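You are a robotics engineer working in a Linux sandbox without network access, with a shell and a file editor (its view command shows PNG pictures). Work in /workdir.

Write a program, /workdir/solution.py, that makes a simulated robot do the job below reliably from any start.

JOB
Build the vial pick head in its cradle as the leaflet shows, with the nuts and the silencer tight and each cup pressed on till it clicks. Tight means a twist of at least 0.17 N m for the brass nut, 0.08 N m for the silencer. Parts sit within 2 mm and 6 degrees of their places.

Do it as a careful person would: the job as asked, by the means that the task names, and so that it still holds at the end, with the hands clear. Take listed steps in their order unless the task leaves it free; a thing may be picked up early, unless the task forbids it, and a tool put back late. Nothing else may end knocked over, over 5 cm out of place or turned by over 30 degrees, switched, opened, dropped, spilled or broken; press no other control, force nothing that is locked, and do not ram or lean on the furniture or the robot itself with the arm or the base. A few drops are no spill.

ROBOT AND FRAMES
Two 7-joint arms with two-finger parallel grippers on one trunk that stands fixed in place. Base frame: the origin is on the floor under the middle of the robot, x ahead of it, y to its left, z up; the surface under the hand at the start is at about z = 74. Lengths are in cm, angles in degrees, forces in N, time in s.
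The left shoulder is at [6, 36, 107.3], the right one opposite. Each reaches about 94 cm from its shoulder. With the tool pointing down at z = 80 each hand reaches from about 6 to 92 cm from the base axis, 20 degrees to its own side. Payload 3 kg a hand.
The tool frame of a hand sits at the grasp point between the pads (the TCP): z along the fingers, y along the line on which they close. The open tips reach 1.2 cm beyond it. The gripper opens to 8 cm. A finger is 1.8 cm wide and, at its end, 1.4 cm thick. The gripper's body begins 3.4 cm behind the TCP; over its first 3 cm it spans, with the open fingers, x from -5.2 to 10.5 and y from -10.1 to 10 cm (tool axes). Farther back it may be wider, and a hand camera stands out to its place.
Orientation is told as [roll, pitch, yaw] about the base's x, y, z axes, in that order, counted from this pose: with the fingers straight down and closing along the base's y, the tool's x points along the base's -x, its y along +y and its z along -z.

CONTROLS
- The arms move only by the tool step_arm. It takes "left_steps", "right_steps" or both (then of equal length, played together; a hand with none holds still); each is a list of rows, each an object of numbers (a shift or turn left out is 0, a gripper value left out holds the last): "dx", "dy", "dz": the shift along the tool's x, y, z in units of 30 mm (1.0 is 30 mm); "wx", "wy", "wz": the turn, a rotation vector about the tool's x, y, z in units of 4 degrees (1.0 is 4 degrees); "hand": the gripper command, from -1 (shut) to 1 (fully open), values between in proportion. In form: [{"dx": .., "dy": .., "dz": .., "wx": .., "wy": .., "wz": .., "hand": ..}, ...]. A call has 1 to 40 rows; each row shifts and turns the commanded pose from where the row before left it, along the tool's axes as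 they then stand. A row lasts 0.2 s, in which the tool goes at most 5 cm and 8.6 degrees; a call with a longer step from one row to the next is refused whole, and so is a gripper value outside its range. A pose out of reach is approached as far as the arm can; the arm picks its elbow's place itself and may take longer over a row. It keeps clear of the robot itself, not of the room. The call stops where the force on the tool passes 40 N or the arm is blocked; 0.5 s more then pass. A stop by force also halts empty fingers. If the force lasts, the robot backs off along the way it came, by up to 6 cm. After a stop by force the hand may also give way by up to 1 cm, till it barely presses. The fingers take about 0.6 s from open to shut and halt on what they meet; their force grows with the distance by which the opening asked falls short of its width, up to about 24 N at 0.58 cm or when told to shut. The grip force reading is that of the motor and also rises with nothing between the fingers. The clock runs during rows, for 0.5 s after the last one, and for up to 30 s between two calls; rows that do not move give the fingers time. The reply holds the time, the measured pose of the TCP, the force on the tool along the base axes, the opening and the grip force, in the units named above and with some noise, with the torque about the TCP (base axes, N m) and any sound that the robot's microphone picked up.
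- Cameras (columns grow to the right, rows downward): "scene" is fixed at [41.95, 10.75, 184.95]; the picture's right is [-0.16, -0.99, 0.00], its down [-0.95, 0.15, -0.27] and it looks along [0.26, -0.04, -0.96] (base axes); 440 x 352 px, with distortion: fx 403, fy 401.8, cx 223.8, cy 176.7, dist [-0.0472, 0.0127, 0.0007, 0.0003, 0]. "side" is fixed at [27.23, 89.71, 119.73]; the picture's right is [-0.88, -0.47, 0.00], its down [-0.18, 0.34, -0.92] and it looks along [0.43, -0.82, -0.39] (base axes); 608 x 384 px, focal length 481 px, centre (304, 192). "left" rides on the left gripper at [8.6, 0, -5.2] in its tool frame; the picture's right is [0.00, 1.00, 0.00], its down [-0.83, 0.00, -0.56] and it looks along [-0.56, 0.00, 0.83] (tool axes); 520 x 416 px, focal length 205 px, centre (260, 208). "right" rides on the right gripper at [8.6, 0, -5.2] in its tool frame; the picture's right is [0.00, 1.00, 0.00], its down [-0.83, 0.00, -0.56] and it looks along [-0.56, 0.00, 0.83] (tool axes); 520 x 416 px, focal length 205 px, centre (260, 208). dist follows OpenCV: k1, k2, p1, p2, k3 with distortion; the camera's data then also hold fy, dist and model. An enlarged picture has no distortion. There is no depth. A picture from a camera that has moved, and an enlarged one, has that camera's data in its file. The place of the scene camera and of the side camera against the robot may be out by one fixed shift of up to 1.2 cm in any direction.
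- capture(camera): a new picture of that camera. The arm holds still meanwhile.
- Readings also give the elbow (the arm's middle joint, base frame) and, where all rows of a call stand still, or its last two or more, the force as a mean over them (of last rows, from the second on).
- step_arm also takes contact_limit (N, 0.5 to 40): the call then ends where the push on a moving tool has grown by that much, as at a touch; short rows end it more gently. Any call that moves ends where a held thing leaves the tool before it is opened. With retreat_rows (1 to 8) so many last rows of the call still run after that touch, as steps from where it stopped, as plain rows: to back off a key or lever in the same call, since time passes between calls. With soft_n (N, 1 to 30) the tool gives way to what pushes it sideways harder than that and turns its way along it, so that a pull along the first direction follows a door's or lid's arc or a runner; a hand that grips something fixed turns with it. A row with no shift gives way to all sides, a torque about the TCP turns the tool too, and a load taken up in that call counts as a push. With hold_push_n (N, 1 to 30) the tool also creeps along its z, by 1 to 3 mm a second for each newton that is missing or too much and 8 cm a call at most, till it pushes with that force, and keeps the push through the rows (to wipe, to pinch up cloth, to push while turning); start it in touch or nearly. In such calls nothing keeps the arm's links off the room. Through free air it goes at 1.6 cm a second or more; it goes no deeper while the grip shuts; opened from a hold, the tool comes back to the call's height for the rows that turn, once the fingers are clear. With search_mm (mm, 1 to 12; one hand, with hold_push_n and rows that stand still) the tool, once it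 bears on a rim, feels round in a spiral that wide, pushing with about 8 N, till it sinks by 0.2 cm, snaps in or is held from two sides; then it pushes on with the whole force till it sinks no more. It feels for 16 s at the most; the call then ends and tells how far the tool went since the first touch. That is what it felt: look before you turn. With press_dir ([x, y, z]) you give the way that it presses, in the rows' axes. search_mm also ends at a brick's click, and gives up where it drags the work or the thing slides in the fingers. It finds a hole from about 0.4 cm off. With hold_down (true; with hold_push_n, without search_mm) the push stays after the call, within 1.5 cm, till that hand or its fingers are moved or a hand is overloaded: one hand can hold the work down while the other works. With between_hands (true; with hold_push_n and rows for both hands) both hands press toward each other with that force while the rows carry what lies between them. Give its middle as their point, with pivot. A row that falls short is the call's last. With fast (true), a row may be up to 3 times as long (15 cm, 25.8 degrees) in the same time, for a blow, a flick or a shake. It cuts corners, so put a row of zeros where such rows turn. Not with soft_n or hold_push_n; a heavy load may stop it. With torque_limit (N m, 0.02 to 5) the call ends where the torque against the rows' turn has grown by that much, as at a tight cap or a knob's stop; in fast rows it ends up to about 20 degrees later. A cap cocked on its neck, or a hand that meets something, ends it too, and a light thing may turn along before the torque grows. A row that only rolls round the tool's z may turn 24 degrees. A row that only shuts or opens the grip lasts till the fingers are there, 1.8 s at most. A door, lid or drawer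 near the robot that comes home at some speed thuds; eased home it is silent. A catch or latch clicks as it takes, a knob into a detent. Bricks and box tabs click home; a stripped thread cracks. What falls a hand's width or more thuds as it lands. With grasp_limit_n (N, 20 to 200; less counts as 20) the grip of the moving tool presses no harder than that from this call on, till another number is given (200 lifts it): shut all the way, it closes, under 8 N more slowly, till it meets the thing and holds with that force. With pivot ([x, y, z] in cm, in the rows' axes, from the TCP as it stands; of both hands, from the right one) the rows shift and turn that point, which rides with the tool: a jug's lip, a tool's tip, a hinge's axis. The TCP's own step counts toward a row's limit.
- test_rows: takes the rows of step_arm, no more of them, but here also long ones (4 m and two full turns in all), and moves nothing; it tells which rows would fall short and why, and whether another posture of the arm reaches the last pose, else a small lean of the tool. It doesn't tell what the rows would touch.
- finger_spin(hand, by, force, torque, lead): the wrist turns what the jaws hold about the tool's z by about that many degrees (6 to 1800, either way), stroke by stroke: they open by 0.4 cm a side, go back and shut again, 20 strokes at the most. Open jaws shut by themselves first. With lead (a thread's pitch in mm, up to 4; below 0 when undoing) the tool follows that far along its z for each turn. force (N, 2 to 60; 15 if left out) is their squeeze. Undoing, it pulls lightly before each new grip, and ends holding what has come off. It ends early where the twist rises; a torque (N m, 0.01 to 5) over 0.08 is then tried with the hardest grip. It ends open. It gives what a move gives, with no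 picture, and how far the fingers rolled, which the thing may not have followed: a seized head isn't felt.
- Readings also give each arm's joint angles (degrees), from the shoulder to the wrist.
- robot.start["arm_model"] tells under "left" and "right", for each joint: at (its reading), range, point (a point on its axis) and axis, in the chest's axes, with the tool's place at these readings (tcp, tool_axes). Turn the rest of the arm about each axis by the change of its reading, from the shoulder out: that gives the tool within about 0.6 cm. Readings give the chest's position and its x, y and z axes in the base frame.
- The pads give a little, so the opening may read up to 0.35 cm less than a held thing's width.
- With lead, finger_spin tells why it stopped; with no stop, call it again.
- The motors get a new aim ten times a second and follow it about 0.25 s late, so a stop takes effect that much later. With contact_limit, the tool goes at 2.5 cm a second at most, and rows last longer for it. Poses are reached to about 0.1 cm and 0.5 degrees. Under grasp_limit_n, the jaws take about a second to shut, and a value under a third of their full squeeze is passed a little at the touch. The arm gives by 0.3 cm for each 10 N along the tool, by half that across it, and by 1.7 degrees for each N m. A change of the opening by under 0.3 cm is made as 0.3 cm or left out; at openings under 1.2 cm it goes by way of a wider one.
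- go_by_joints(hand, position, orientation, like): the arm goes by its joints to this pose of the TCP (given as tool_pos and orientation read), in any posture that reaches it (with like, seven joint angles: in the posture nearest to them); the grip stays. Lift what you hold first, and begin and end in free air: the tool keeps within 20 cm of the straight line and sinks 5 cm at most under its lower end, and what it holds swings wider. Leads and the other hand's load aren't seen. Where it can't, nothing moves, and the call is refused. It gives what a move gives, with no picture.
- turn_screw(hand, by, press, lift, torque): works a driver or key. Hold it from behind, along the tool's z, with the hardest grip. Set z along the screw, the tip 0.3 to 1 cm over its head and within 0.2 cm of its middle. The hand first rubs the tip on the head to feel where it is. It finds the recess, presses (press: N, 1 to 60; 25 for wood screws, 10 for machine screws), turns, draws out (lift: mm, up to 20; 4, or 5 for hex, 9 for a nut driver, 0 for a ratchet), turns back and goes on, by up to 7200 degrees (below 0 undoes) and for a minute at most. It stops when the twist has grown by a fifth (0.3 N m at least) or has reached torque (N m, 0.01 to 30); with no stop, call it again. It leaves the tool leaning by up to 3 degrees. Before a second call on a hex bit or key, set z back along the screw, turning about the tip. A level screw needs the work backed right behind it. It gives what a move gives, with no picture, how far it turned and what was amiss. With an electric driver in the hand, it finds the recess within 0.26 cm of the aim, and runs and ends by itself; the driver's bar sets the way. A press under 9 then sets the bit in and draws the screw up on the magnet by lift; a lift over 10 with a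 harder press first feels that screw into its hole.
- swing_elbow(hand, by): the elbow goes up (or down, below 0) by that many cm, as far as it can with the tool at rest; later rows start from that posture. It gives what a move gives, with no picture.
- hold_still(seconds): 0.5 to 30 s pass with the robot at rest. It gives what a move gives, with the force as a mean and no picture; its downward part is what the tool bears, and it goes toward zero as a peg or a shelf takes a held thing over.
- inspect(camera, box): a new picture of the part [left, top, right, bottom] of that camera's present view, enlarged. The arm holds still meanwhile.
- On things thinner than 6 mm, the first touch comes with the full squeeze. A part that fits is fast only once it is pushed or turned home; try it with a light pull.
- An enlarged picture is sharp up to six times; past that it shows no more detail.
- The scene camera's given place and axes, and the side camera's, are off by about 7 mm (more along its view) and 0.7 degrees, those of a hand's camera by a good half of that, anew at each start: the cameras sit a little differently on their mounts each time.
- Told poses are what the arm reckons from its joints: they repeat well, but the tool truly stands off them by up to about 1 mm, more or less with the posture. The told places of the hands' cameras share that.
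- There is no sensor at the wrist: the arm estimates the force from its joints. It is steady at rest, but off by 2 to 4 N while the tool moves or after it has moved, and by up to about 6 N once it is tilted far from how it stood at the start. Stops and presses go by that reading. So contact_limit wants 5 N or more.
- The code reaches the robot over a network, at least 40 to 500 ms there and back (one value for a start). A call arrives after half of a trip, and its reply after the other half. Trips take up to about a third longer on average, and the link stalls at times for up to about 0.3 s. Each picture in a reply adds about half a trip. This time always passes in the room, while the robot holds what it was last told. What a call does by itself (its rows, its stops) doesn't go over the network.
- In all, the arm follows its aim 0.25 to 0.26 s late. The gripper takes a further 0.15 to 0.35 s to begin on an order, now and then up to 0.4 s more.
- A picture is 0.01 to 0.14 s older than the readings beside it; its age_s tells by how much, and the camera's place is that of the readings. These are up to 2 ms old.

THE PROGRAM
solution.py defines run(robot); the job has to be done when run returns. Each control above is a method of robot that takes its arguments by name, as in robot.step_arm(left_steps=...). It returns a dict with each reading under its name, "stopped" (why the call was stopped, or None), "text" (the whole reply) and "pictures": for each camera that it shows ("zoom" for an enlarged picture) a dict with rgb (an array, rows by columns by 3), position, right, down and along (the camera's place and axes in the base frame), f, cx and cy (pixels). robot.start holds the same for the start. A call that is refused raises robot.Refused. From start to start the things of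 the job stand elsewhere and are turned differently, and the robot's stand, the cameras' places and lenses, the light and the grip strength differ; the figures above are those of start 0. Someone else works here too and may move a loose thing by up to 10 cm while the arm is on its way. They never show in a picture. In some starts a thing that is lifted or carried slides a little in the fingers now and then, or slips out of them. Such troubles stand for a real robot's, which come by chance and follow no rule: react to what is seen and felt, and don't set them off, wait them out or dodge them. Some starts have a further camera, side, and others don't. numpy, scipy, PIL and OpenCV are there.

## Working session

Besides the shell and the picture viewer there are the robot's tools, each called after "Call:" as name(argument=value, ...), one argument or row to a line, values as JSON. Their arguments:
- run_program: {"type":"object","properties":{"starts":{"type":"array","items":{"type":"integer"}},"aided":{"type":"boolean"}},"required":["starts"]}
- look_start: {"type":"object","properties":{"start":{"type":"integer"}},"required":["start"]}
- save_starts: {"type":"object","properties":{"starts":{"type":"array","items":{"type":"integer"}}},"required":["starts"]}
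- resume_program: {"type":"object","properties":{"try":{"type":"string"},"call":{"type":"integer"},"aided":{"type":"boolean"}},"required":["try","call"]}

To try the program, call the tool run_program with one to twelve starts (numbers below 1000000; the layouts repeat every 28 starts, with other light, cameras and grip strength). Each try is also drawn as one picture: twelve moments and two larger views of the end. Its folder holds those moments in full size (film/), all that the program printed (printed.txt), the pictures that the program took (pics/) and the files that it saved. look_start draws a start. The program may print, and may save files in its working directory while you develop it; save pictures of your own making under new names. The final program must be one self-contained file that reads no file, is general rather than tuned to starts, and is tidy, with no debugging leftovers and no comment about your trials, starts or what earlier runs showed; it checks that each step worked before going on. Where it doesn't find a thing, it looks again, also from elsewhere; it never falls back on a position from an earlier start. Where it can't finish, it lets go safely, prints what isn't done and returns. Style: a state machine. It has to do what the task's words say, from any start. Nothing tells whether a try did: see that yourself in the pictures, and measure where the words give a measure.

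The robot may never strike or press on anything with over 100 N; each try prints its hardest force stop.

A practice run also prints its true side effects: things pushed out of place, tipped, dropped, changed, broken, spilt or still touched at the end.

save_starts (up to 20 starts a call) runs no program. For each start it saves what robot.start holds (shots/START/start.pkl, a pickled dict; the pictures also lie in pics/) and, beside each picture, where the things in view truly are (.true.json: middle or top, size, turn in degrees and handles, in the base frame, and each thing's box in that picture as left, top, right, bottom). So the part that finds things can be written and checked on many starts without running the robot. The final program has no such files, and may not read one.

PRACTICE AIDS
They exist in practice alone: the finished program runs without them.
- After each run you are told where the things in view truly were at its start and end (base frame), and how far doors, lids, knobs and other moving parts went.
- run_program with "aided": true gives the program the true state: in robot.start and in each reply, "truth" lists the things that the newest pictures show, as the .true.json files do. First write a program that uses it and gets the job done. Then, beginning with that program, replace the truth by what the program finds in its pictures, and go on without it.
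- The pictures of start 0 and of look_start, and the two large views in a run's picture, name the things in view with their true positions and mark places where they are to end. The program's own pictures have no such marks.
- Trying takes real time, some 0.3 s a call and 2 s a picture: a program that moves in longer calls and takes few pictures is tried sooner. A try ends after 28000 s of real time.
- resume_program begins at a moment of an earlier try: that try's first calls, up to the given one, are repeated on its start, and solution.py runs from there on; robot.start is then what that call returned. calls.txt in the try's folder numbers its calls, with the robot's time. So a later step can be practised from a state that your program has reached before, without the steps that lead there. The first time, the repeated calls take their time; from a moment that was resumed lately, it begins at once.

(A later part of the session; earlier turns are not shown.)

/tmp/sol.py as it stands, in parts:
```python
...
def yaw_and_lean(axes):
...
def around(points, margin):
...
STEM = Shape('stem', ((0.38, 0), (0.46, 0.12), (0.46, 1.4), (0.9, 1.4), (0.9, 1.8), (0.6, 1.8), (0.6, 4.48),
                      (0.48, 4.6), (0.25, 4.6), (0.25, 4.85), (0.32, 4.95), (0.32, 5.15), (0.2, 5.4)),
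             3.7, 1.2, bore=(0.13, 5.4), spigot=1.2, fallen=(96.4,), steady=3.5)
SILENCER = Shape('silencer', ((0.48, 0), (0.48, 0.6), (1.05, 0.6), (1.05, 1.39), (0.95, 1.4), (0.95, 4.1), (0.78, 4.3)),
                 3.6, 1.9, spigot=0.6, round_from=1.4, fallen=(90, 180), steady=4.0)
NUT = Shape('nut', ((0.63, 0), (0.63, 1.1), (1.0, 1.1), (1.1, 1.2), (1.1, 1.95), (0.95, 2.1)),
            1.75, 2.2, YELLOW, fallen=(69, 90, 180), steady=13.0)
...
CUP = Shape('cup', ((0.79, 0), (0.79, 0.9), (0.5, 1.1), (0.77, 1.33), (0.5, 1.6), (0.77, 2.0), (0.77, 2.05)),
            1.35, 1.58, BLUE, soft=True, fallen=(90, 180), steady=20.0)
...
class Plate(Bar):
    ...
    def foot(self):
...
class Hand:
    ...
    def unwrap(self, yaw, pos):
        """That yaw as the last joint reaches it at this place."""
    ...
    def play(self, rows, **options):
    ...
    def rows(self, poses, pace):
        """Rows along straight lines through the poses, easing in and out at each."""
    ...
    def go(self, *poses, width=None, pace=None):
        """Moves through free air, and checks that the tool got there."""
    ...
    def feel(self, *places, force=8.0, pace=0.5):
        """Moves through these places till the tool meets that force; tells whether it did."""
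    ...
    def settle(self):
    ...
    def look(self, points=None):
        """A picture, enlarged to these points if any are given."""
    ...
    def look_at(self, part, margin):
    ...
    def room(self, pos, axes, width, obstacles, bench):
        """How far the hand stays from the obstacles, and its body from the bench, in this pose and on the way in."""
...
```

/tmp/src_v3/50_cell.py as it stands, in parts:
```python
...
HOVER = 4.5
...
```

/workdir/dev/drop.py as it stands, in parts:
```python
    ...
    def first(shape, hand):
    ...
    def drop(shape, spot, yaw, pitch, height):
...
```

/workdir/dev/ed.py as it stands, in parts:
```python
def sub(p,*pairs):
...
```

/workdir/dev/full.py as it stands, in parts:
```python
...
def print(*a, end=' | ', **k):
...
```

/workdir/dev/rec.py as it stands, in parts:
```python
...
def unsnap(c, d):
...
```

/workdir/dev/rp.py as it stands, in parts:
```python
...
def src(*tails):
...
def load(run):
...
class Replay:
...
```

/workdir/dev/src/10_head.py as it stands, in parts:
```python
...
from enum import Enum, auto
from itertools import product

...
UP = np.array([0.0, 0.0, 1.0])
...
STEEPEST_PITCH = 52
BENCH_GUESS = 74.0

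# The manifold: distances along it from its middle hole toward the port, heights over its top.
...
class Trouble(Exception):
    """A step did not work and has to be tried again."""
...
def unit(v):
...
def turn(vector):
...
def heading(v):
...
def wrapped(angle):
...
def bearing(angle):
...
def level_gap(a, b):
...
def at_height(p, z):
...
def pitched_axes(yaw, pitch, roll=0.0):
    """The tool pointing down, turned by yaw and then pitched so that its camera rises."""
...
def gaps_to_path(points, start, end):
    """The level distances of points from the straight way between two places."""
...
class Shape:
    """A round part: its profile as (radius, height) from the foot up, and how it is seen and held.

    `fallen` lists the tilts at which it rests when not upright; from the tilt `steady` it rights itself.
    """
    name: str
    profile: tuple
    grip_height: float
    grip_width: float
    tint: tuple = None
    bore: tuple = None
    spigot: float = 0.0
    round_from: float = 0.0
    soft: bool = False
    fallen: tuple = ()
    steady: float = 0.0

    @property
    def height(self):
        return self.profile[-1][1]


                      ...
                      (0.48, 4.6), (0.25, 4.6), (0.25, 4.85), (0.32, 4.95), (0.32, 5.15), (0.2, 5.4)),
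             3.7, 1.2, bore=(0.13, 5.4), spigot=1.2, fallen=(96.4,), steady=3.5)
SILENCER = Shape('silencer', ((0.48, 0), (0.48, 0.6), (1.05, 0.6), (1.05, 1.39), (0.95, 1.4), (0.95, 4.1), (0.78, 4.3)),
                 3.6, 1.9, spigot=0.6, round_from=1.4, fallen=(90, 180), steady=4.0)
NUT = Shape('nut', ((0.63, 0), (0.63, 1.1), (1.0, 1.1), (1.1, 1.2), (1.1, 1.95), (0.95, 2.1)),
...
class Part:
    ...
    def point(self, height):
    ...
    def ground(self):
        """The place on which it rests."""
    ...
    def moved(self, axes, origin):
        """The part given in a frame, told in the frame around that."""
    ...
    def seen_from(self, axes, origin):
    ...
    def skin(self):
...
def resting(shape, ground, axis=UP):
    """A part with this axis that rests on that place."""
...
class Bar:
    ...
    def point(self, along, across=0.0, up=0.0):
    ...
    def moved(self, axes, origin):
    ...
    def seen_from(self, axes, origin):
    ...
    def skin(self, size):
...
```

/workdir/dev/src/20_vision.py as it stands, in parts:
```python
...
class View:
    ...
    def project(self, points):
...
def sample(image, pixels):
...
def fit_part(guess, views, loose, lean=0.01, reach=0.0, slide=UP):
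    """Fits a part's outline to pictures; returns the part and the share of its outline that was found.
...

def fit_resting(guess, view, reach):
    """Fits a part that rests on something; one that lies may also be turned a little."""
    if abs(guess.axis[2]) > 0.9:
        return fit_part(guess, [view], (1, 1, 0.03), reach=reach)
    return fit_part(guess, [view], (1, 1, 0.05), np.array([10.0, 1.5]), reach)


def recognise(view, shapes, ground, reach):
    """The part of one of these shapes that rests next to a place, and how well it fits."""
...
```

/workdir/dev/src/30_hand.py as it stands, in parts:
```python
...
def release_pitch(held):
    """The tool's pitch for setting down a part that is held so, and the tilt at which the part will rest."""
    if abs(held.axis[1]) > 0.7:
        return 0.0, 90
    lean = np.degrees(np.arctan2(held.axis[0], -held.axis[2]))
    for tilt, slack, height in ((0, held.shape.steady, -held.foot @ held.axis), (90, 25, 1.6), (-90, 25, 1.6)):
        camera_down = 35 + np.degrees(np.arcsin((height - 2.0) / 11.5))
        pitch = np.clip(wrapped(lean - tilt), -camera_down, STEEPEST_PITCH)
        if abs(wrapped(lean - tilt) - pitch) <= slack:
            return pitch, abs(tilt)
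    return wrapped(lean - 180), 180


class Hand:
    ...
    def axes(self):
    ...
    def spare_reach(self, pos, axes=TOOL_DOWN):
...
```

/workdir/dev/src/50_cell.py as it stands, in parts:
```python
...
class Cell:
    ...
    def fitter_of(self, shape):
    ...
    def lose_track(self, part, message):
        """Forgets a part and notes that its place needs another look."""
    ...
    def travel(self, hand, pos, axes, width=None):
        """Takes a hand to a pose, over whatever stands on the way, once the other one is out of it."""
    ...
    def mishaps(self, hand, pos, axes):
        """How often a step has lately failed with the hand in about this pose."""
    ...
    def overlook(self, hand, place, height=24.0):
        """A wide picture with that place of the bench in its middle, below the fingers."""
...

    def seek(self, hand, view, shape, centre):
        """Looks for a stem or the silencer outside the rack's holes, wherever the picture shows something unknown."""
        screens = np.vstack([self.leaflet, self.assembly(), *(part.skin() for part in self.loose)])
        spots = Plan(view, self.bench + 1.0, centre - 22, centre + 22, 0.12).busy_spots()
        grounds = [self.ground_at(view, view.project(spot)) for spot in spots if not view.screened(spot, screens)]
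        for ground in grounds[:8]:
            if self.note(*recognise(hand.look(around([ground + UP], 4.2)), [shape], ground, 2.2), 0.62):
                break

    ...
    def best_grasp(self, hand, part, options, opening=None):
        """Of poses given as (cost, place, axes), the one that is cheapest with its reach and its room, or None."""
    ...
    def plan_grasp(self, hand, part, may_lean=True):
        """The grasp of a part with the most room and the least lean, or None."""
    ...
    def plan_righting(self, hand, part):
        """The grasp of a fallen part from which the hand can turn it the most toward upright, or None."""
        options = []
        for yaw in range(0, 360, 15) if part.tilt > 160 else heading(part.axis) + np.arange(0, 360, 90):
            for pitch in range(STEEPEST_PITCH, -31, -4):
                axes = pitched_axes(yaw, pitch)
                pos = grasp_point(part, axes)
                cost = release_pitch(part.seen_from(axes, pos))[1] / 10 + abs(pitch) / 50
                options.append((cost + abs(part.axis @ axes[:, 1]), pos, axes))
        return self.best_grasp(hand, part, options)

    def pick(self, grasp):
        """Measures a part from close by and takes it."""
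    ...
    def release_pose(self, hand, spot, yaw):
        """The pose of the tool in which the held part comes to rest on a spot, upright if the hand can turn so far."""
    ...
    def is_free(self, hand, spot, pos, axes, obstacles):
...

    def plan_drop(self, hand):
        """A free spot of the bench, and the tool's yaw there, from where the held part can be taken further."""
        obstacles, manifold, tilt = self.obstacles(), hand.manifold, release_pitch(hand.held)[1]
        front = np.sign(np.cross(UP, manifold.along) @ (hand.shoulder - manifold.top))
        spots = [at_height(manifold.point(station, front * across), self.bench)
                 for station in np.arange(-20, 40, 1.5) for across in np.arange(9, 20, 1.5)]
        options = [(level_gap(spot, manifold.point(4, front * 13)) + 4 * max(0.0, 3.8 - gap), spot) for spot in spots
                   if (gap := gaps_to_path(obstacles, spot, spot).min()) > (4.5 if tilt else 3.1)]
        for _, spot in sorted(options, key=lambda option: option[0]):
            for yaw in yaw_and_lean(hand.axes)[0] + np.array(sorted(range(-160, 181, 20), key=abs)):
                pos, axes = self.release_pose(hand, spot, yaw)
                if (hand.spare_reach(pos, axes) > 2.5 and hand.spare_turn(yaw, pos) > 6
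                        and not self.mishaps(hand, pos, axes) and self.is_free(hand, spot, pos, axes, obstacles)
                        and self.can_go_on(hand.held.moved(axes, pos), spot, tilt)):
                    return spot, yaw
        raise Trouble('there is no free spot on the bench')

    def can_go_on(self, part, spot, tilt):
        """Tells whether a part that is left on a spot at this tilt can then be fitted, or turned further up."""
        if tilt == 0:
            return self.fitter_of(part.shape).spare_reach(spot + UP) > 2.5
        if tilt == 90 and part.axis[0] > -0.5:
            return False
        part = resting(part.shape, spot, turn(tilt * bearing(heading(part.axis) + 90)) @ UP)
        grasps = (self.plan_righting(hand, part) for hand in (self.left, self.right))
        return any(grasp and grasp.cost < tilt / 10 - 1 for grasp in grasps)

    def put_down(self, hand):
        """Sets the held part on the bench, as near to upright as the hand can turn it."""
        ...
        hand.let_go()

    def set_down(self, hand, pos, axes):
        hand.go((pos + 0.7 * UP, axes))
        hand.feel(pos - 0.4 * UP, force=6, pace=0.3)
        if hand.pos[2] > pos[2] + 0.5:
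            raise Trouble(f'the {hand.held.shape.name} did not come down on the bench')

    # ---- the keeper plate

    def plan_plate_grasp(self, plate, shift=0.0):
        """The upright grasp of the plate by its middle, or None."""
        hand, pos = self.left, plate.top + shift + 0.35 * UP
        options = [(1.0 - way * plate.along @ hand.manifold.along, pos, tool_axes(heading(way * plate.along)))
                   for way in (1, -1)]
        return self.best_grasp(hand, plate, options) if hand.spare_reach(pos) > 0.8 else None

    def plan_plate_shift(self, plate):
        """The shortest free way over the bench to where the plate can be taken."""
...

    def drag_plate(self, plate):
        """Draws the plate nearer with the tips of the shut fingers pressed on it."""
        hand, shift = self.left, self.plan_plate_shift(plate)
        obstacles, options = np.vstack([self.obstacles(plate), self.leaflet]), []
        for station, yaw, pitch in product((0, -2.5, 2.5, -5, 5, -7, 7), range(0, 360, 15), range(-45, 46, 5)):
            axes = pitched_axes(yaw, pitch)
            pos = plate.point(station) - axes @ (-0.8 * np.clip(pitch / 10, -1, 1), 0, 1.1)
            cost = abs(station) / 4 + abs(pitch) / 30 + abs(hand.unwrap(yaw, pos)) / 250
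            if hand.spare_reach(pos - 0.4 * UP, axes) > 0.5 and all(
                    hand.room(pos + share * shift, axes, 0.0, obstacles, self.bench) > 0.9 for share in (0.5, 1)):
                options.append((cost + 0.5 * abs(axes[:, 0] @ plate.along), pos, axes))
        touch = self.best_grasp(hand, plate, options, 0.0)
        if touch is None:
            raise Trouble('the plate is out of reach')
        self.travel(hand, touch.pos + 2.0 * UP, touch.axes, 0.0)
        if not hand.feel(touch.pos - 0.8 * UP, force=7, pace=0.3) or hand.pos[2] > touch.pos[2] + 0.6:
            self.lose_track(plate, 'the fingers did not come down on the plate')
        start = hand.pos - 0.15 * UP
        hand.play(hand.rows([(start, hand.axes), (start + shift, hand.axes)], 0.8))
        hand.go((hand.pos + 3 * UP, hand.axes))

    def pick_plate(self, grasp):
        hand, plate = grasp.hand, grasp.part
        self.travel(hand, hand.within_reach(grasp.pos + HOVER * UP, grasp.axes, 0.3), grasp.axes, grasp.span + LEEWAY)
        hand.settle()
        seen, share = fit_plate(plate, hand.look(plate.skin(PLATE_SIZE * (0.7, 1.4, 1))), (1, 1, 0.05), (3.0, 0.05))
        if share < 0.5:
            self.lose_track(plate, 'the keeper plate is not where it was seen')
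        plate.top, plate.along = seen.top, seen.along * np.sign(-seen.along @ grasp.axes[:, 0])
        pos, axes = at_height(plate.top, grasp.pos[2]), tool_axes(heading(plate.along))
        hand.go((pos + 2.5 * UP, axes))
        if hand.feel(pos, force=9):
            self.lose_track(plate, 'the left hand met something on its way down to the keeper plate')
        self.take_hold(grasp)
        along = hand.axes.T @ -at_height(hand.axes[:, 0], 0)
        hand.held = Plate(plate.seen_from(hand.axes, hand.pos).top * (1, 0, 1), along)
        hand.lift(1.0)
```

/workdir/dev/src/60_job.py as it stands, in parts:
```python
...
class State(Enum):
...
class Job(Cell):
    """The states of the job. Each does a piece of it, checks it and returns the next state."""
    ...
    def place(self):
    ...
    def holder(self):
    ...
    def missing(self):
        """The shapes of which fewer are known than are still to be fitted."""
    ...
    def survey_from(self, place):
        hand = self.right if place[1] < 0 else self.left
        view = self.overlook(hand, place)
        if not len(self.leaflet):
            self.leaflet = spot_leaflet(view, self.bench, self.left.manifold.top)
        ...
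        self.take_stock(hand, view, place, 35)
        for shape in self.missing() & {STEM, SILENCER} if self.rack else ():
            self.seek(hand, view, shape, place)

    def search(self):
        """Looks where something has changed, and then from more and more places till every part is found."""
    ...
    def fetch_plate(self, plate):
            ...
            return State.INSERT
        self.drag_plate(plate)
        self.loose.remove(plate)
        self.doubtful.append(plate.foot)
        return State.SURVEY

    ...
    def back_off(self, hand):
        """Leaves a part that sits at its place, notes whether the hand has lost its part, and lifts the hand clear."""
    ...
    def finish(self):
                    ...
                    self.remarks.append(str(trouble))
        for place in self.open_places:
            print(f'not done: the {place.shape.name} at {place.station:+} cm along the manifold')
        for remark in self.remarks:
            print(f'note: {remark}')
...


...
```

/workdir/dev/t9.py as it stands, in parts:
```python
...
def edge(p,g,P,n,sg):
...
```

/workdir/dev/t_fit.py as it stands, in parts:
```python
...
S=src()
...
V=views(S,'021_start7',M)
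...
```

View /workdir/dev/m.png

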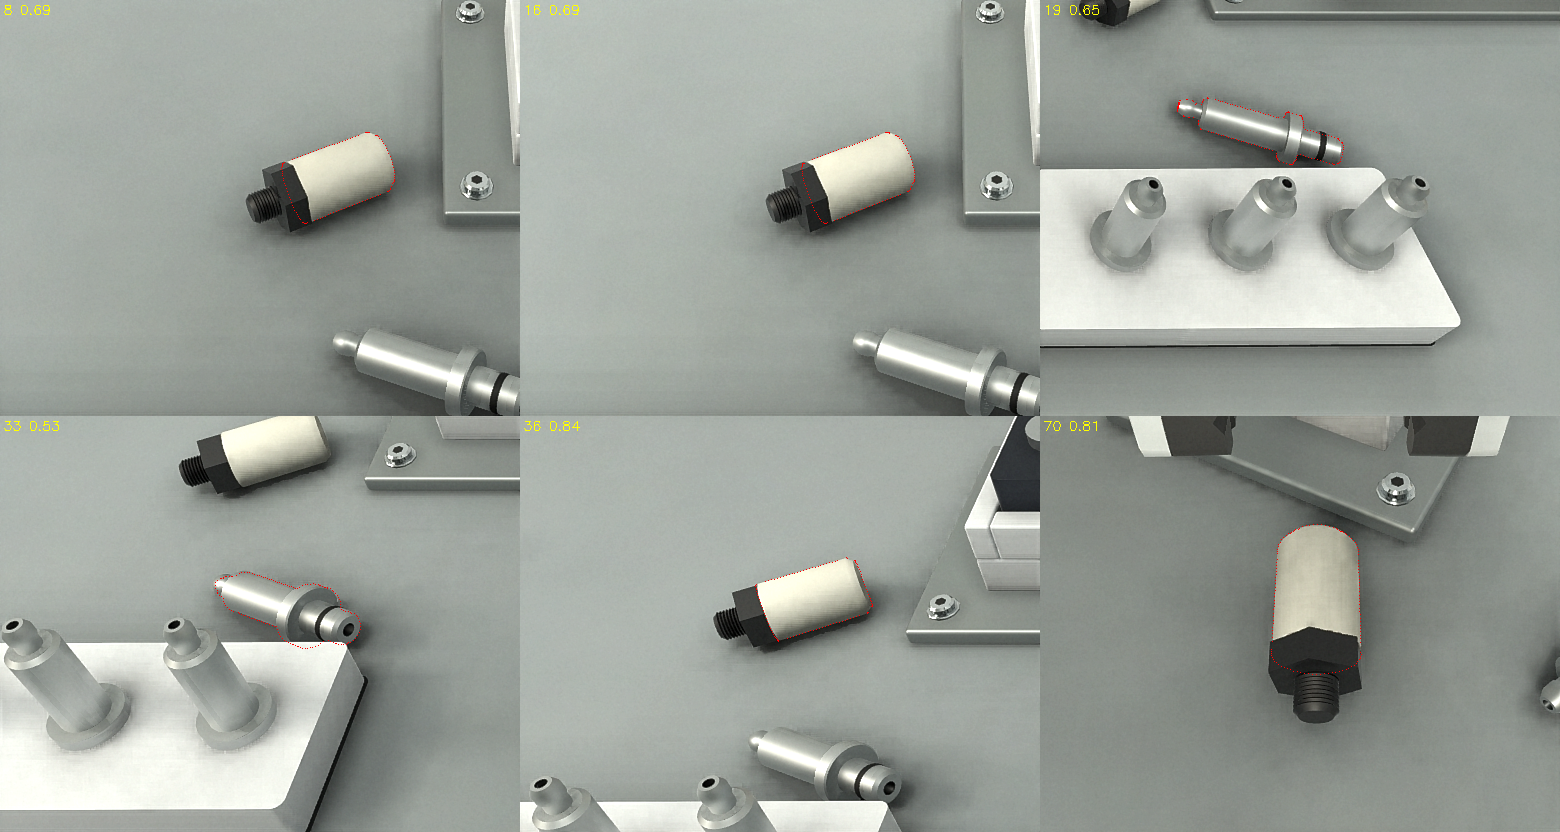

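```bash
cd /workdir/dev && python3 - <<'E'
from ed import sub
sub('10_head.py',
("    fallen: tuple = ()\n","    black_band: tuple = None\n    fallen: tuple = ()\n"),
("3.7, 1.2, bore=(0.13, 5.4), spigot=1.2, fallen=(96.4,), steady=3.5)","3.7, 1.2, bore=(0.13, 5.4), spigot=1.2, black_band=(0.46, 0.65), fallen=(96.4,), steady=3.5)"),
("3.6, 1.9, spigot=0.6, round_from=1.4, fallen=(90, 180), steady=4.0)","3.6, 1.9, spigot=0.6, round_from=1.4, black_band=(1.0, 1.0), fallen=(89, 180), steady=4.0)"))
sub('20_vision.py',
("""    return fit_part(guess, [view], (1, 1, 0.05), np.array([10.0, 1.5]), reach)
""","""    part, share = fit_part(guess, [view], (1, 1, 0.05), np.array([10.0, 1.5]), reach)
    if part.shape.black_band:
        share += 0.15 if shows_black_band(part, view) else -0.2
    return part, share
"""),
("def fit_resting(",'''def shows_black_band(part, view):
    """Tells whether the black band near the foot of a stem or of the silencer is where this pose has it."""
    (radius, height), front = part.shape.black_band, unit(np.cross(part.axis, np.cross(view.pos - part.foot, part.axis)))
    band = part.point(height + np.linspace(-0.25, 0.25, 11)[:, None]) + radius * front
    body = part.point(np.linspace(2.2, 3.8, 11)[:, None]) + part.shape.grip_width / 2 * front
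    return sample(view.grey, view.project(band)).min() < 0.42 * sample(view.grey, view.project(body)).min()


def fit_resting('''))
sub('30_hand.py',
("""    \"\"\"The tool's pitch for setting down a part that is held so, and the tilt at which the part will rest.\"\"\"
    if abs(held.axis[1]) > 0.7:
        return 0.0, 90
""","""    \"\"\"For a part held so: the tool's pitch for setting it down, its tilt at rest and how far it has to rock there.\"\"\"
    if abs(held.axis[1]) > 0.7:
        return 0.0, 90, 0.0
"""),
("""        if abs(wrapped(lean - tilt) - pitch) <= slack:
            return pitch, abs(tilt)
    return wrapped(lean - 180), 180
""","""        if (rock := abs(wrapped(lean - tilt) - pitch)) <= slack:
            return pitch, abs(tilt), rock
    return wrapped(lean - 180), 180, 0.0
"""))
sub('50_cell.py',
("""                cost = release_pitch(part.seen_from(axes, pos))[1] / 10 + abs(pitch) / 50
                options.append((cost + abs(part.axis @ axes[:, 1]), pos, axes))
""","""                _, tilt, rock = release_pitch(part.seen_from(axes, pos))
                options.append((tilt / 10 + rock / 15 + abs(pitch) / 50 + abs(part.axis @ axes[:, 1]), pos, axes))
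"""),
("""    def plan_drop(self, hand):
        \"\"\"A free spot of the bench, and the tool's yaw there, from where the held part can be taken further.\"\"\"
        obstacles, manifold, tilt = self.obstacles(), hand.manifold, release_pitch(hand.held)[1]
""","""    def free_drops(self, hand, clearance):
        \"\"\"Free spots of the bench for the held part, each with a yaw of the tool; roomy and near ones first.\"\"\"
        obstacles, manifold = self.obstacles(), hand.manifold
"""),
("""        options = [(level_gap(spot, manifold.point(4, front * 13)) + 4 * max(0.0, 3.8 - gap), spot) for spot in spots
                   if (gap := gaps_to_path(obstacles, spot, spot).min()) > (4.5 if tilt else 3.1)]
""","""        options = [(level_gap(spot, manifold.point(4, front * 13)) + 5 * max(0.0, clearance - gap), spot)
                   for spot in spots if (gap := gaps_to_path(obstacles, spot, spot).min()) > 3.1]
"""),
("""                        and not self.mishaps(hand, pos, axes) and self.is_free(hand, spot, pos, axes, obstacles)
                        and self.can_go_on(hand.held.moved(axes, pos), spot, tilt)):
                    return spot, yaw
        raise Trouble('there is no free spot on the bench')

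    def can_go_on(self, part, spot, tilt):
        \"\"\"Tells whether a part that is left on a spot at this tilt can then be fitted, or turned further up.\"\"\"
        if tilt == 0:
            return self.fitter_of(part.shape).spare_reach(spot + UP) > 2.5
        if tilt == 90 and part.axis[0] > -0.5:
            return False
        part = resting(part.shape, spot, turn(tilt * bearing(heading(part.axis) + 90)) @ UP)
        grasps = (self.plan_righting(hand, part) for hand in (self.left, self.right))
        return any(grasp and grasp.cost < tilt / 10 - 1 for grasp in grasps)
""","""                        and not self.mishaps(hand, pos, axes) and self.is_free(hand, spot, pos, axes, obstacles)):
                    yield spot, yaw

    def plan_drop(self, hand):
        \"\"\"A free spot and a yaw, if possible such that the held part can then be fitted or turned further up.\"\"\"
        shape, tilt = hand.held.shape, release_pitch(hand.held)[1]
        drops = self.free_drops(hand, 8.0 if tilt else 3.8)
        if tilt == 0:
            drops = (drop for drop in drops if self.fitter_of(shape).spare_reach(drop[0] + UP) > 2.5)
        drops = list(islice(drops, 100 if tilt else 1))
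        if not drops:
            raise Trouble('there is no free spot on the bench')
        for spot, yaw in drops if tilt else ():
            lying = heading(self.release_pose(hand, spot, yaw)[1] @ hand.held.axis)
            part = resting(shape, spot, turn(min(shape.fallen, key=lambda t: abs(t - tilt)) * bearing(lying + 90)) @ UP)
            grasps = (self.plan_righting(taker, part) for taker in (self.left, self.right))
            if any(grasp and grasp.cost < tilt / 10 - 1 for grasp in grasps):
                return spot, yaw
        return drops[0]
"""),
("[shape], ground, 2.2), 0.62)","[shape], ground, 2.2), 0.6)"))
sub('10_head.py',("from itertools import product","from itertools import islice, product"))
sub('60_job.py',("""        for place in self.open_places:
            print(f'not done: the {place.shape.name} at {place.station:+} cm along the manifold')
""","""        for name, count in Counter(place.shape.name for place in self.open_places).items():
            print(f'not done: {count} x {name}')
"""))
E
cat >> t_fit.py <<'E'
import time
for i,shape,g in ((8,S.SILENCER,(72.8,29.3)),(8,S.STEM,(72.8,29.3)),(36,S.STEM,(72.8,29.3)),(36,S.SILENCER,(72.8,29.3)),(19,S.STEM,(66.6,26)),(33,S.STEM,(66.6,26)),(22,S.STEM,(72.6,22.8))):
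    t=time.time();p,s=S.recognise(V[i],[shape],np.array([*g,74.07]),2.2);print(i,shape.name,p.middle,round(p.tilt),round(S.heading(p.axis)),round(s,2),round(time.time()-t))
E
python3 t_fit.py; ls ../runs/021_start7 | grep snap | head -3
```

```text
['8 0.84', '16 0.84', '19 0.80', '33 0.68', '36 0.99', '70 0.96']
8 silencer [72.81 29.3  75.15] 89 -63 0.81 7
8 stem [73.19 29.29 74.89] 98 -40 0.55 10
36 stem [72.6  28.52 74.87] 97 -56 0.67 10
36 silencer [72.75 29.14 75.2 ] 92 -59 0.95 7
19 stem [66.63 26.03 74.82] 95 66 0.76 9
33 stem [66.58 25.95 74.87] 97 66 0.73 10
22 stem [72.6  22.8  76.77] 0 0 0.0 2
snap_177_fetch.pkl
snap_285_recover.pkl
snap_287_recover.pkl
```

```bash
cd /workdir/dev && python3 - <<'E'
from ed import sub
sub('50_cell.py',("def seek(self, hand, view, shape, centre):","def seek(self, hand, view, shapes, centre):"),("4.2)), [shape], ground, 2.2), 0.6)","4.2)), shapes, ground, 2.2), 0.6)"))
sub('60_job.py',("""        for shape in self.missing() & {STEM, SILENCER} if self.rack else ():
            self.seek(hand, view, shape, place)
""","""        if self.rack and (shapes := self.missing() & {STEM, SILENCER}):
            self.seek(hand, view, shapes, place)
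"""))
E
python3 mksnap.py 021_start7 285_recover && sed -i "s/OFFSET=285;FIRST='RECOVER'/OFFSET=357;FIRST='FETCH'/" snap.py && cat > fallen.py <<'E'

def _exp(self):
    L, R = self.left, self.right
    def right_up(shape):
        for _ in range(4):
            fallen = [p for p in self.loose if p.shape is shape and not p.upright]
            if not fallen: break
            grasps = [g for h in (L, R) if (g := self.plan_grasp(h, fallen[0]))]
            print('\nRIGHT', shape.name, [(g.hand.name, round(g.cost, 1), yaw_and_lean(g.axes)) for g in grasps])
            if not grasps: break
            try:
                self.pick(min(grasps, key=lambda g: g.cost)); print(REC.n, 'release', np.array(release_pitch(self.holder.held)))
                self.put_down(self.holder)
            except Trouble as t:
                print('TROUBLE', REC.n, t); self.failed_aims.append(self.aim)
                for h in (L, R): self.back_off(h)
                if self.holder: self.put_down(self.holder)
            self.search()
    self.put_down(L); self.search()
    right_up(NUT); right_up(STEM)
    # make an upside-down cup
    cup = min((p for p in self.loose if p.shape is CUP), key=lambda p: p.foot[1])
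    cup.foot, cup.axis = cup.point(2.05), -UP
    g = min((g for h in (L, R) if (g := self.plan_grasp(h, cup))), key=lambda g: g.cost)
    print('\nFAKE', REC.n); self.pick(g); self.put_down(self.holder); self.search()
    cup = next(p for p in self.loose if p.shape is CUP and not p.upright)
    cup.foot, cup.axis = cup.point(2.05), -cup.axis
    g = min((g for h in (L, R) if (g := self.plan_grasp(h, cup))), key=lambda g: g.cost)
    print('\nFAKE', REC.n, g.cost); self.pick(g); self.put_down(self.holder)
    cup = self.loose.pop(); print('\nCUP AT', cup.foot, REC.n)
    for place in ((66., 10, 74), (66., -10, 74), (72, 25, 74), (60, 0, 74)):
        h = L if place[1] > 0 else R
        self.overlook(h, np.array(place, float)); v = h.look(around([cup.middle], 2.2))
        print(REC.n, [round(fit_resting(resting(CUP, cup.foot, a), v, 0.9)[1], 2) for a in (UP, -UP)])
    g = self.plan_grasp(L, cup, False); self.travel(L, g.pos + HOVER * UP, g.axes, 2.8); L.settle(); v = L.look_at(cup, 1.0)
    print(REC.n, [round(fit_resting(resting(CUP, cup.foot, a), v, 0.9)[1], 2) for a in (UP, -UP)])
    self.overlook(L, np.array([66., 10, 74]))
    return State.DONE
def _exp2(self):
    try: return _exp(self)
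    except Trouble as t: print('TROUBLE', t); return State.DONE
Job.fetch = _exp2
E
./build.sh dev/rec.py dev/snap.py dev/fallen.py dev/full.py
```

```text
/workdir/runs/021_start7/snap_285_recover.pkl
1959 solution.py
```

Call:
resume_program(
  try="021_start7",
  call=357,
  aided=true,
)

```text
start 7: the program ran to its end; ended at 1126 s after 46 calls; force stops 0; side effects: none; picture: runs/022_start7/film.png
truly, at the start (base frame, cm): red keeper plate middle [88.5, 35.2, 74.5], turned -94.0 degrees; cup stem middle [61.9, 40.2, 77.1], turned -90.0 degrees; yellow spacer middle [57.4, -1.5, 74.9], turned -122.0 degrees; cup stem middle [61.9, 36.4, 77.1], turned -90.0 degrees; yellow spacer middle [75.7, -14.6, 74.9], turned -113.0 degrees; cup stem middle [61.9, 32.6, 77.1], turned -90.0 degrees; yellow spacer middle [63.3, -21.3, 74.9], turned -94.0 degrees; cup stem middle [62.0, 28.8, 77.1], turned -90.0 degrees; yellow spacer middle [58.9, -19.7, 74.9], turned -80.0 degrees; cup stem middle [62.0, 25.0, 77.1], turned -90.0 degrees; yellow spacer middle [57.8, -24.1, 74.9], turned -66.0 degrees; silencer middle [61.9, 44.0, 77.1], turned -90.0 degrees; suction cup middle [62.0, -13.2, 75.0], turned -64.0 degrees; suction cup middle [65.7, -12.0, 75.0], turned -105.0 degrees; suction cup middle [69.9, -13.3, 75.0], turned -67.0 degrees; suction cup middle [74.5, -24.3, 75.0], turned -69.0 degrees
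truly, at the end (base frame, cm): red keeper plate middle [88.5, 35.2, 74.5], turned -94.0 degrees; cup stem middle [62.1, -1.1, 76.7], turned -90.0 degrees; yellow spacer middle [57.4, -1.5, 74.9], turned -122.0 degrees; cup stem middle [66.6, 26.0, 74.8], turned -69.0 degrees; yellow spacer middle [66.6, 2.0, 74.9], turned -113.0 degrees; cup stem middle [61.9, 32.6, 77.1], turned -90.0 degrees; yellow spacer middle [68.1, 6.5, 74.9], turned -94.0 degrees; cup stem middle [62.0, 28.8, 77.1], turned -90.0 degrees; yellow spacer middle [58.9, -19.7, 74.9], turned -80.0 degrees; cup stem middle [62.0, 25.0, 77.1], turned -90.0 degrees; yellow spacer middle [80.6, 56.1, 74.9], turned 64.0 degrees; silencer middle [63.5, 8.1, 76.1], turned -169.0 degrees; suction cup middle [62.0, -13.2, 75.0], turned -64.0 degrees; suction cup middle [65.7, -12.0, 75.0], turned -105.0 degrees; suction cup middle [62.1, 3.5, 75.0], turned -65.0 degrees; suction cup middle [59.0, 9.5, 75.0], turned -68.0 degrees
filled 0 .04  9.53 75.05] 0 -134 1.0 | note cup [66.3  11.04 75.07] 0 -85 0.99 | hold [-0.02  0.    0.02] 9.7 0.71 | 
RIGHT stem [] | 
FAKE 43 | pick cup 180 0.54 | TROUBLE a cup is not where it was seen | calls 46 cpu 30 {'step_arm': (27, 98), 'capture': (5, 5), 'inspect': (11, 15), 'hold_still': (3, 2)} |
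```

```bash
cd /workdir && cat runs/022_start7/log.txt
```

```text
[0 1010s fetch] hold [-0.01 -0.01  0.02] 112.2 0.83 | note nut [58.31 16.09 75.  ] 68 -18 0.87 | 
RIGHT nut [('left', np.float64(9.9), (np.float64(71.9070587759699), array([0., 0., 0.]))), ('right', np.float64(9.9), (np.float64(71.9070587759699), array([0., 0., 0.])))] | pick nut 67 0.97 | 17 release [ 0. 90.  0.] | hold [ 0.11  0.02 -0.47] 93.2 0.99 | note nut [58.02 17.55 75.17] 91 -40 0.93 | note spacer [68.11  6.54 74.97] 0 95 0.56 | 
RIGHT nut [('left', np.float64(6.2), (np.float64(-40.36906641900277), array([31.09, 36.57, -0.  ]))), ('right', np.float64(6.3), (np.float64(-40.36906641900277), array([31.09, 36.57, -0.  ])))] | pick nut 91 0.79 | 34 release [-33.61   0.     9.37] | note cup [59.04  9.53 75.05] 0 -134 1.0 | note cup [66.3  11.04 75.07] 0 -85 0.99 | hold [-0.02  0.    0.02] 9.7 0.71 | 
RIGHT stem [] | 
FAKE 43 | pick cup 180 0.54 | TROUBLE a cup is not where it was seen | calls 46 cpu 30 {'step_arm': (27, 98), 'capture': (5, 5), 'inspect': (11, 15), 'hold_still': (3, 2)} | 
```

```bash
cd /workdir/dev && python3 - <<'E'
from ed import sub
s=open('src/50_cell.py').read()
a=s.index("    def drag_plate(self, plate):");b=s.index("    def pick_plate(self, grasp):")
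s=s[:a]+s[b:]
s=s.replace("    # ---- the keeper plate\n",'''    # ---- dragging what cannot be taken where it is

    def plan_nudge(self, part):
        """The short way that takes a part the farthest from everything else, but not toward the bench's edge."""
        obstacles = np.vstack([self.obstacles(part), self.leaflet])
        obstacles = obstacles[(obstacles[:, 2] > part.ground[2] + 0.15) & (obstacles[:, 2] < self.bench + 6)]

        def gap(shift):
            ends = part.foot + shift, part.point(part.shape.height) + shift
            return min(gaps_to_path(obstacles, *ends).min(), (part.middle + shift)[0] - BENCH_EDGE)

        return max((3.6 * bearing(angle) for angle in range(0, 360, 15)), key=lambda way: gap(way / 2) + gap(way))

    def plan_touch(self, hand, part, tops, shift):
        """The pose in which the shut fingers best press on one of these points and then make this shift, or None."""
        obstacles, options = np.vstack([self.obstacles(part), self.leaflet]), []
        for top, yaw, pitch in product(tops, range(0, 360, 15), range(-45, 46, 5)):
            axes = pitched_axes(yaw, pitch)
            pos = top - axes @ (-0.8 * np.clip(pitch / 10, -1, 1), 0, 1.1)
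            if min(hand.spare_reach(pos + way, axes) for way in (-0.4 * UP, shift)) > 0.5 and all(
                    hand.room(pos + share * shift, axes, 0.0, obstacles, self.bench) > 0.6 for share in (0.5, 1)):
                cost = level_gap(top, tops[0]) / 4 + abs(pitch) / 30 + abs(hand.unwrap(yaw, pos)) / 250
                options.append((cost + 0.5 * abs(axes[:, 1] @ np.cross(UP, unit(shift))), pos, axes))
        return self.best_grasp(hand, part, options, 0.0)

    def drag(self, part, tops, shift):
        """Draws a part along with the tips of the shut fingers pressed on one of these points of its top."""
        touch = self.plan_touch(self.left, part, tops, shift) or self.plan_touch(self.right, part, tops, shift)
        if touch is None:
            self.lose_track(part, f'the {part.shape.name} cannot be reached')
        hand = touch.hand
        self.travel(hand, touch.pos + 2.0 * UP, touch.axes, 0.0)
        if not hand.feel(touch.pos - 0.8 * UP, force=7, pace=0.3) or hand.pos[2] > touch.pos[2] + 0.6:
            self.lose_track(part, f'the fingers did not come down on the {part.shape.name}')
        start = hand.pos - 0.15 * UP
        hand.play(hand.rows([(start, hand.axes), (start + shift, hand.axes)], 0.8))
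        self.loose.remove(part)
        self.doubtful.append(part.foot + shift)
        hand.go((hand.pos + 3 * UP, hand.axes))

    # ---- the keeper plate
''')
open('src/50_cell.py','w').write(s)
sub('10_head.py',("BENCH_GUESS = 74.0\n","BENCH_GUESS, BENCH_EDGE = 74.0, 53.5\n"))
sub('60_job.py',("""        if not grasps:
            self.lose_track(parts[0], f'no {shape.name} can be reached')
        self.pick(min(grasps, key=lambda grasp: grasp.cost))
        return State.RELAY
""","""        if grasps:
            self.pick(min(grasps, key=lambda grasp: grasp.cost))
            return State.RELAY
        shift = self.plan_nudge(parts[0])
        self.drag(parts[0], [at_height(parts[0].middle, parts[0].skin()[:, 2].max()) - 0.15 * shift], shift)
        return State.SURVEY
"""),
("""        self.drag_plate(plate)
        self.loose.remove(plate)
        self.doubtful.append(plate.foot)
""","""        self.drag(plate, [plate.point(station) for station in (0, -2.5, 2.5, -5, 5, -7, 7)], self.plan_plate_shift(plate))
"""))
E
grep -n "abs(axes\[:, 0\] @ plate.along)" /tmp/src_v3/50_cell.py; cat > t_plate.py <<'E'
from rp import *
import time
S=src('/workdir/dev/rec.py')
R=Replay('019_start7');J=S.Job(R);S.unsnap(J,pickle.load(open('/workdir/runs/019_start7/snap_250_fetch.pkl','rb')))
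p=[p for p in J.loose if p.shape is S.PLATE][0]
for top,ang in (((88,35.3),-94),((93.8,32.6),-80),((90,30),-100)):
    p.top=np.array([*top,75.07]);p.along=S.bearing(ang);t=time.time()
    sh=J.plan_plate_shift(p);g=J.plan_touch(J.left,p,[p.point(s) for s in (0,-2.5,2.5,-5,5,-7,7)],sh)
    print(sh,g.pos,S.yaw_and_lean(g.axes),round(g.cost,2),round(time.time()-t,1))
E
python3 t_plate.py; ./cl 019_start7 251-254
```

```text
285:                                    + 0.5 * abs(axes[:, 0] @ plate.along), pos, axes))
[-5.17  3.04  0.  ] [88.42 35.54 76.34] (np.float64(29.999999999999996), array([  7.5 , -12.99,   0.  ])) 0.87 4.3
[-11.11   4.54   0.  ] [93.59 32.6  76.41] (np.float64(180.0), array([ -0., -45.,   0.])) 2.68 1.0
[-6.99 14.39  0.  ] [90.25 30.07 76.41] (np.float64(15.000000000000002), array([  6.47, -24.15,   0.  ])) 0.99 2.9
251 472s {L: 24} [88.58, 35.24, 78.31] [-0.1, -14.9, -0.4] F [0.8, -1.2, -0.4] w 0.0 30.7 
252 475s {L: 12, cl: 7} [88.59, 35.25, 76.41] [-0.1, -14.9, -0.4] F [0.2, -0.7, 0.4] w 0.0 30.3 stopped in row 10 (left hand): the force on the tool changed 
253 478s {L: 12} [83.38, 38.18, 76.41] [-0.1, -15.1, -0.5] F [2.4, -0.3, 1.1] w 0.0 30.7 
254 479s {L: 1} [83.38, 38.21, 79.29] [-0.1, -15.0, -0.4] F [-0.2, 0.4, -0.7] w 0.0 30.3 
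```

```bash
cd /workdir; ls; ls dev dev/src runs; wc -l dev/src/*
```

```text
__pycache__
dev
pics
runs
shots
solution.py
start0
dev:
ba.pkl
build.sh
cl
drop.py
e1.py
e2.py
e3.py
e4.py
e5.py
e6.py
ed.py
f017.pkl
fallen.py
fits.py
full.py
lib.py
m.png
m2.png
m_scene.png
mk.sh
mksnap.py
mont.py
rec.py
rp.py
show.py
snap.py
src
t1.py
t10.py
t11.py
t12.py
t13.py
t14.py
t15.py
t16.py
t17.py
t18.py
t19.py
t2.py
t20.py
t21.py
t22.py
t23.py
t3.py
t4.py
t5.py
t6.py
t7.py
t8.py
t9.py
t_fit.py
t_grey.py
t_plate.py
top.py
x1.py
x2.py
x3.py
x4.py

dev/src:
10_head.py
20_vision.py
30_hand.py
40_bench.py
50_cell.py
60_job.py

runs:
002_start1
003_start0
004_start0
005_start0
006_start0
006_start4
006_start7
006_start8
007_start0
008_start8
009_start1
009_start2
009_start3
009_start5
009_start6
010_start4
010_start7
010_start8
011_start4
011_start7
012_start0
013_start0
014_start0
015_start0
015_start7
016_start0
017_start0
018_start0
018_start7
019_start0
019_start7
020_start7
021_start7
022_start7
  284 dev/src/10_head.py
  424 dev/src/20_vision.py
  241 dev/src/30_hand.py
  119 dev/src/40_bench.py
  417 dev/src/50_cell.py
  367 dev/src/60_job.py
 1852 total
```

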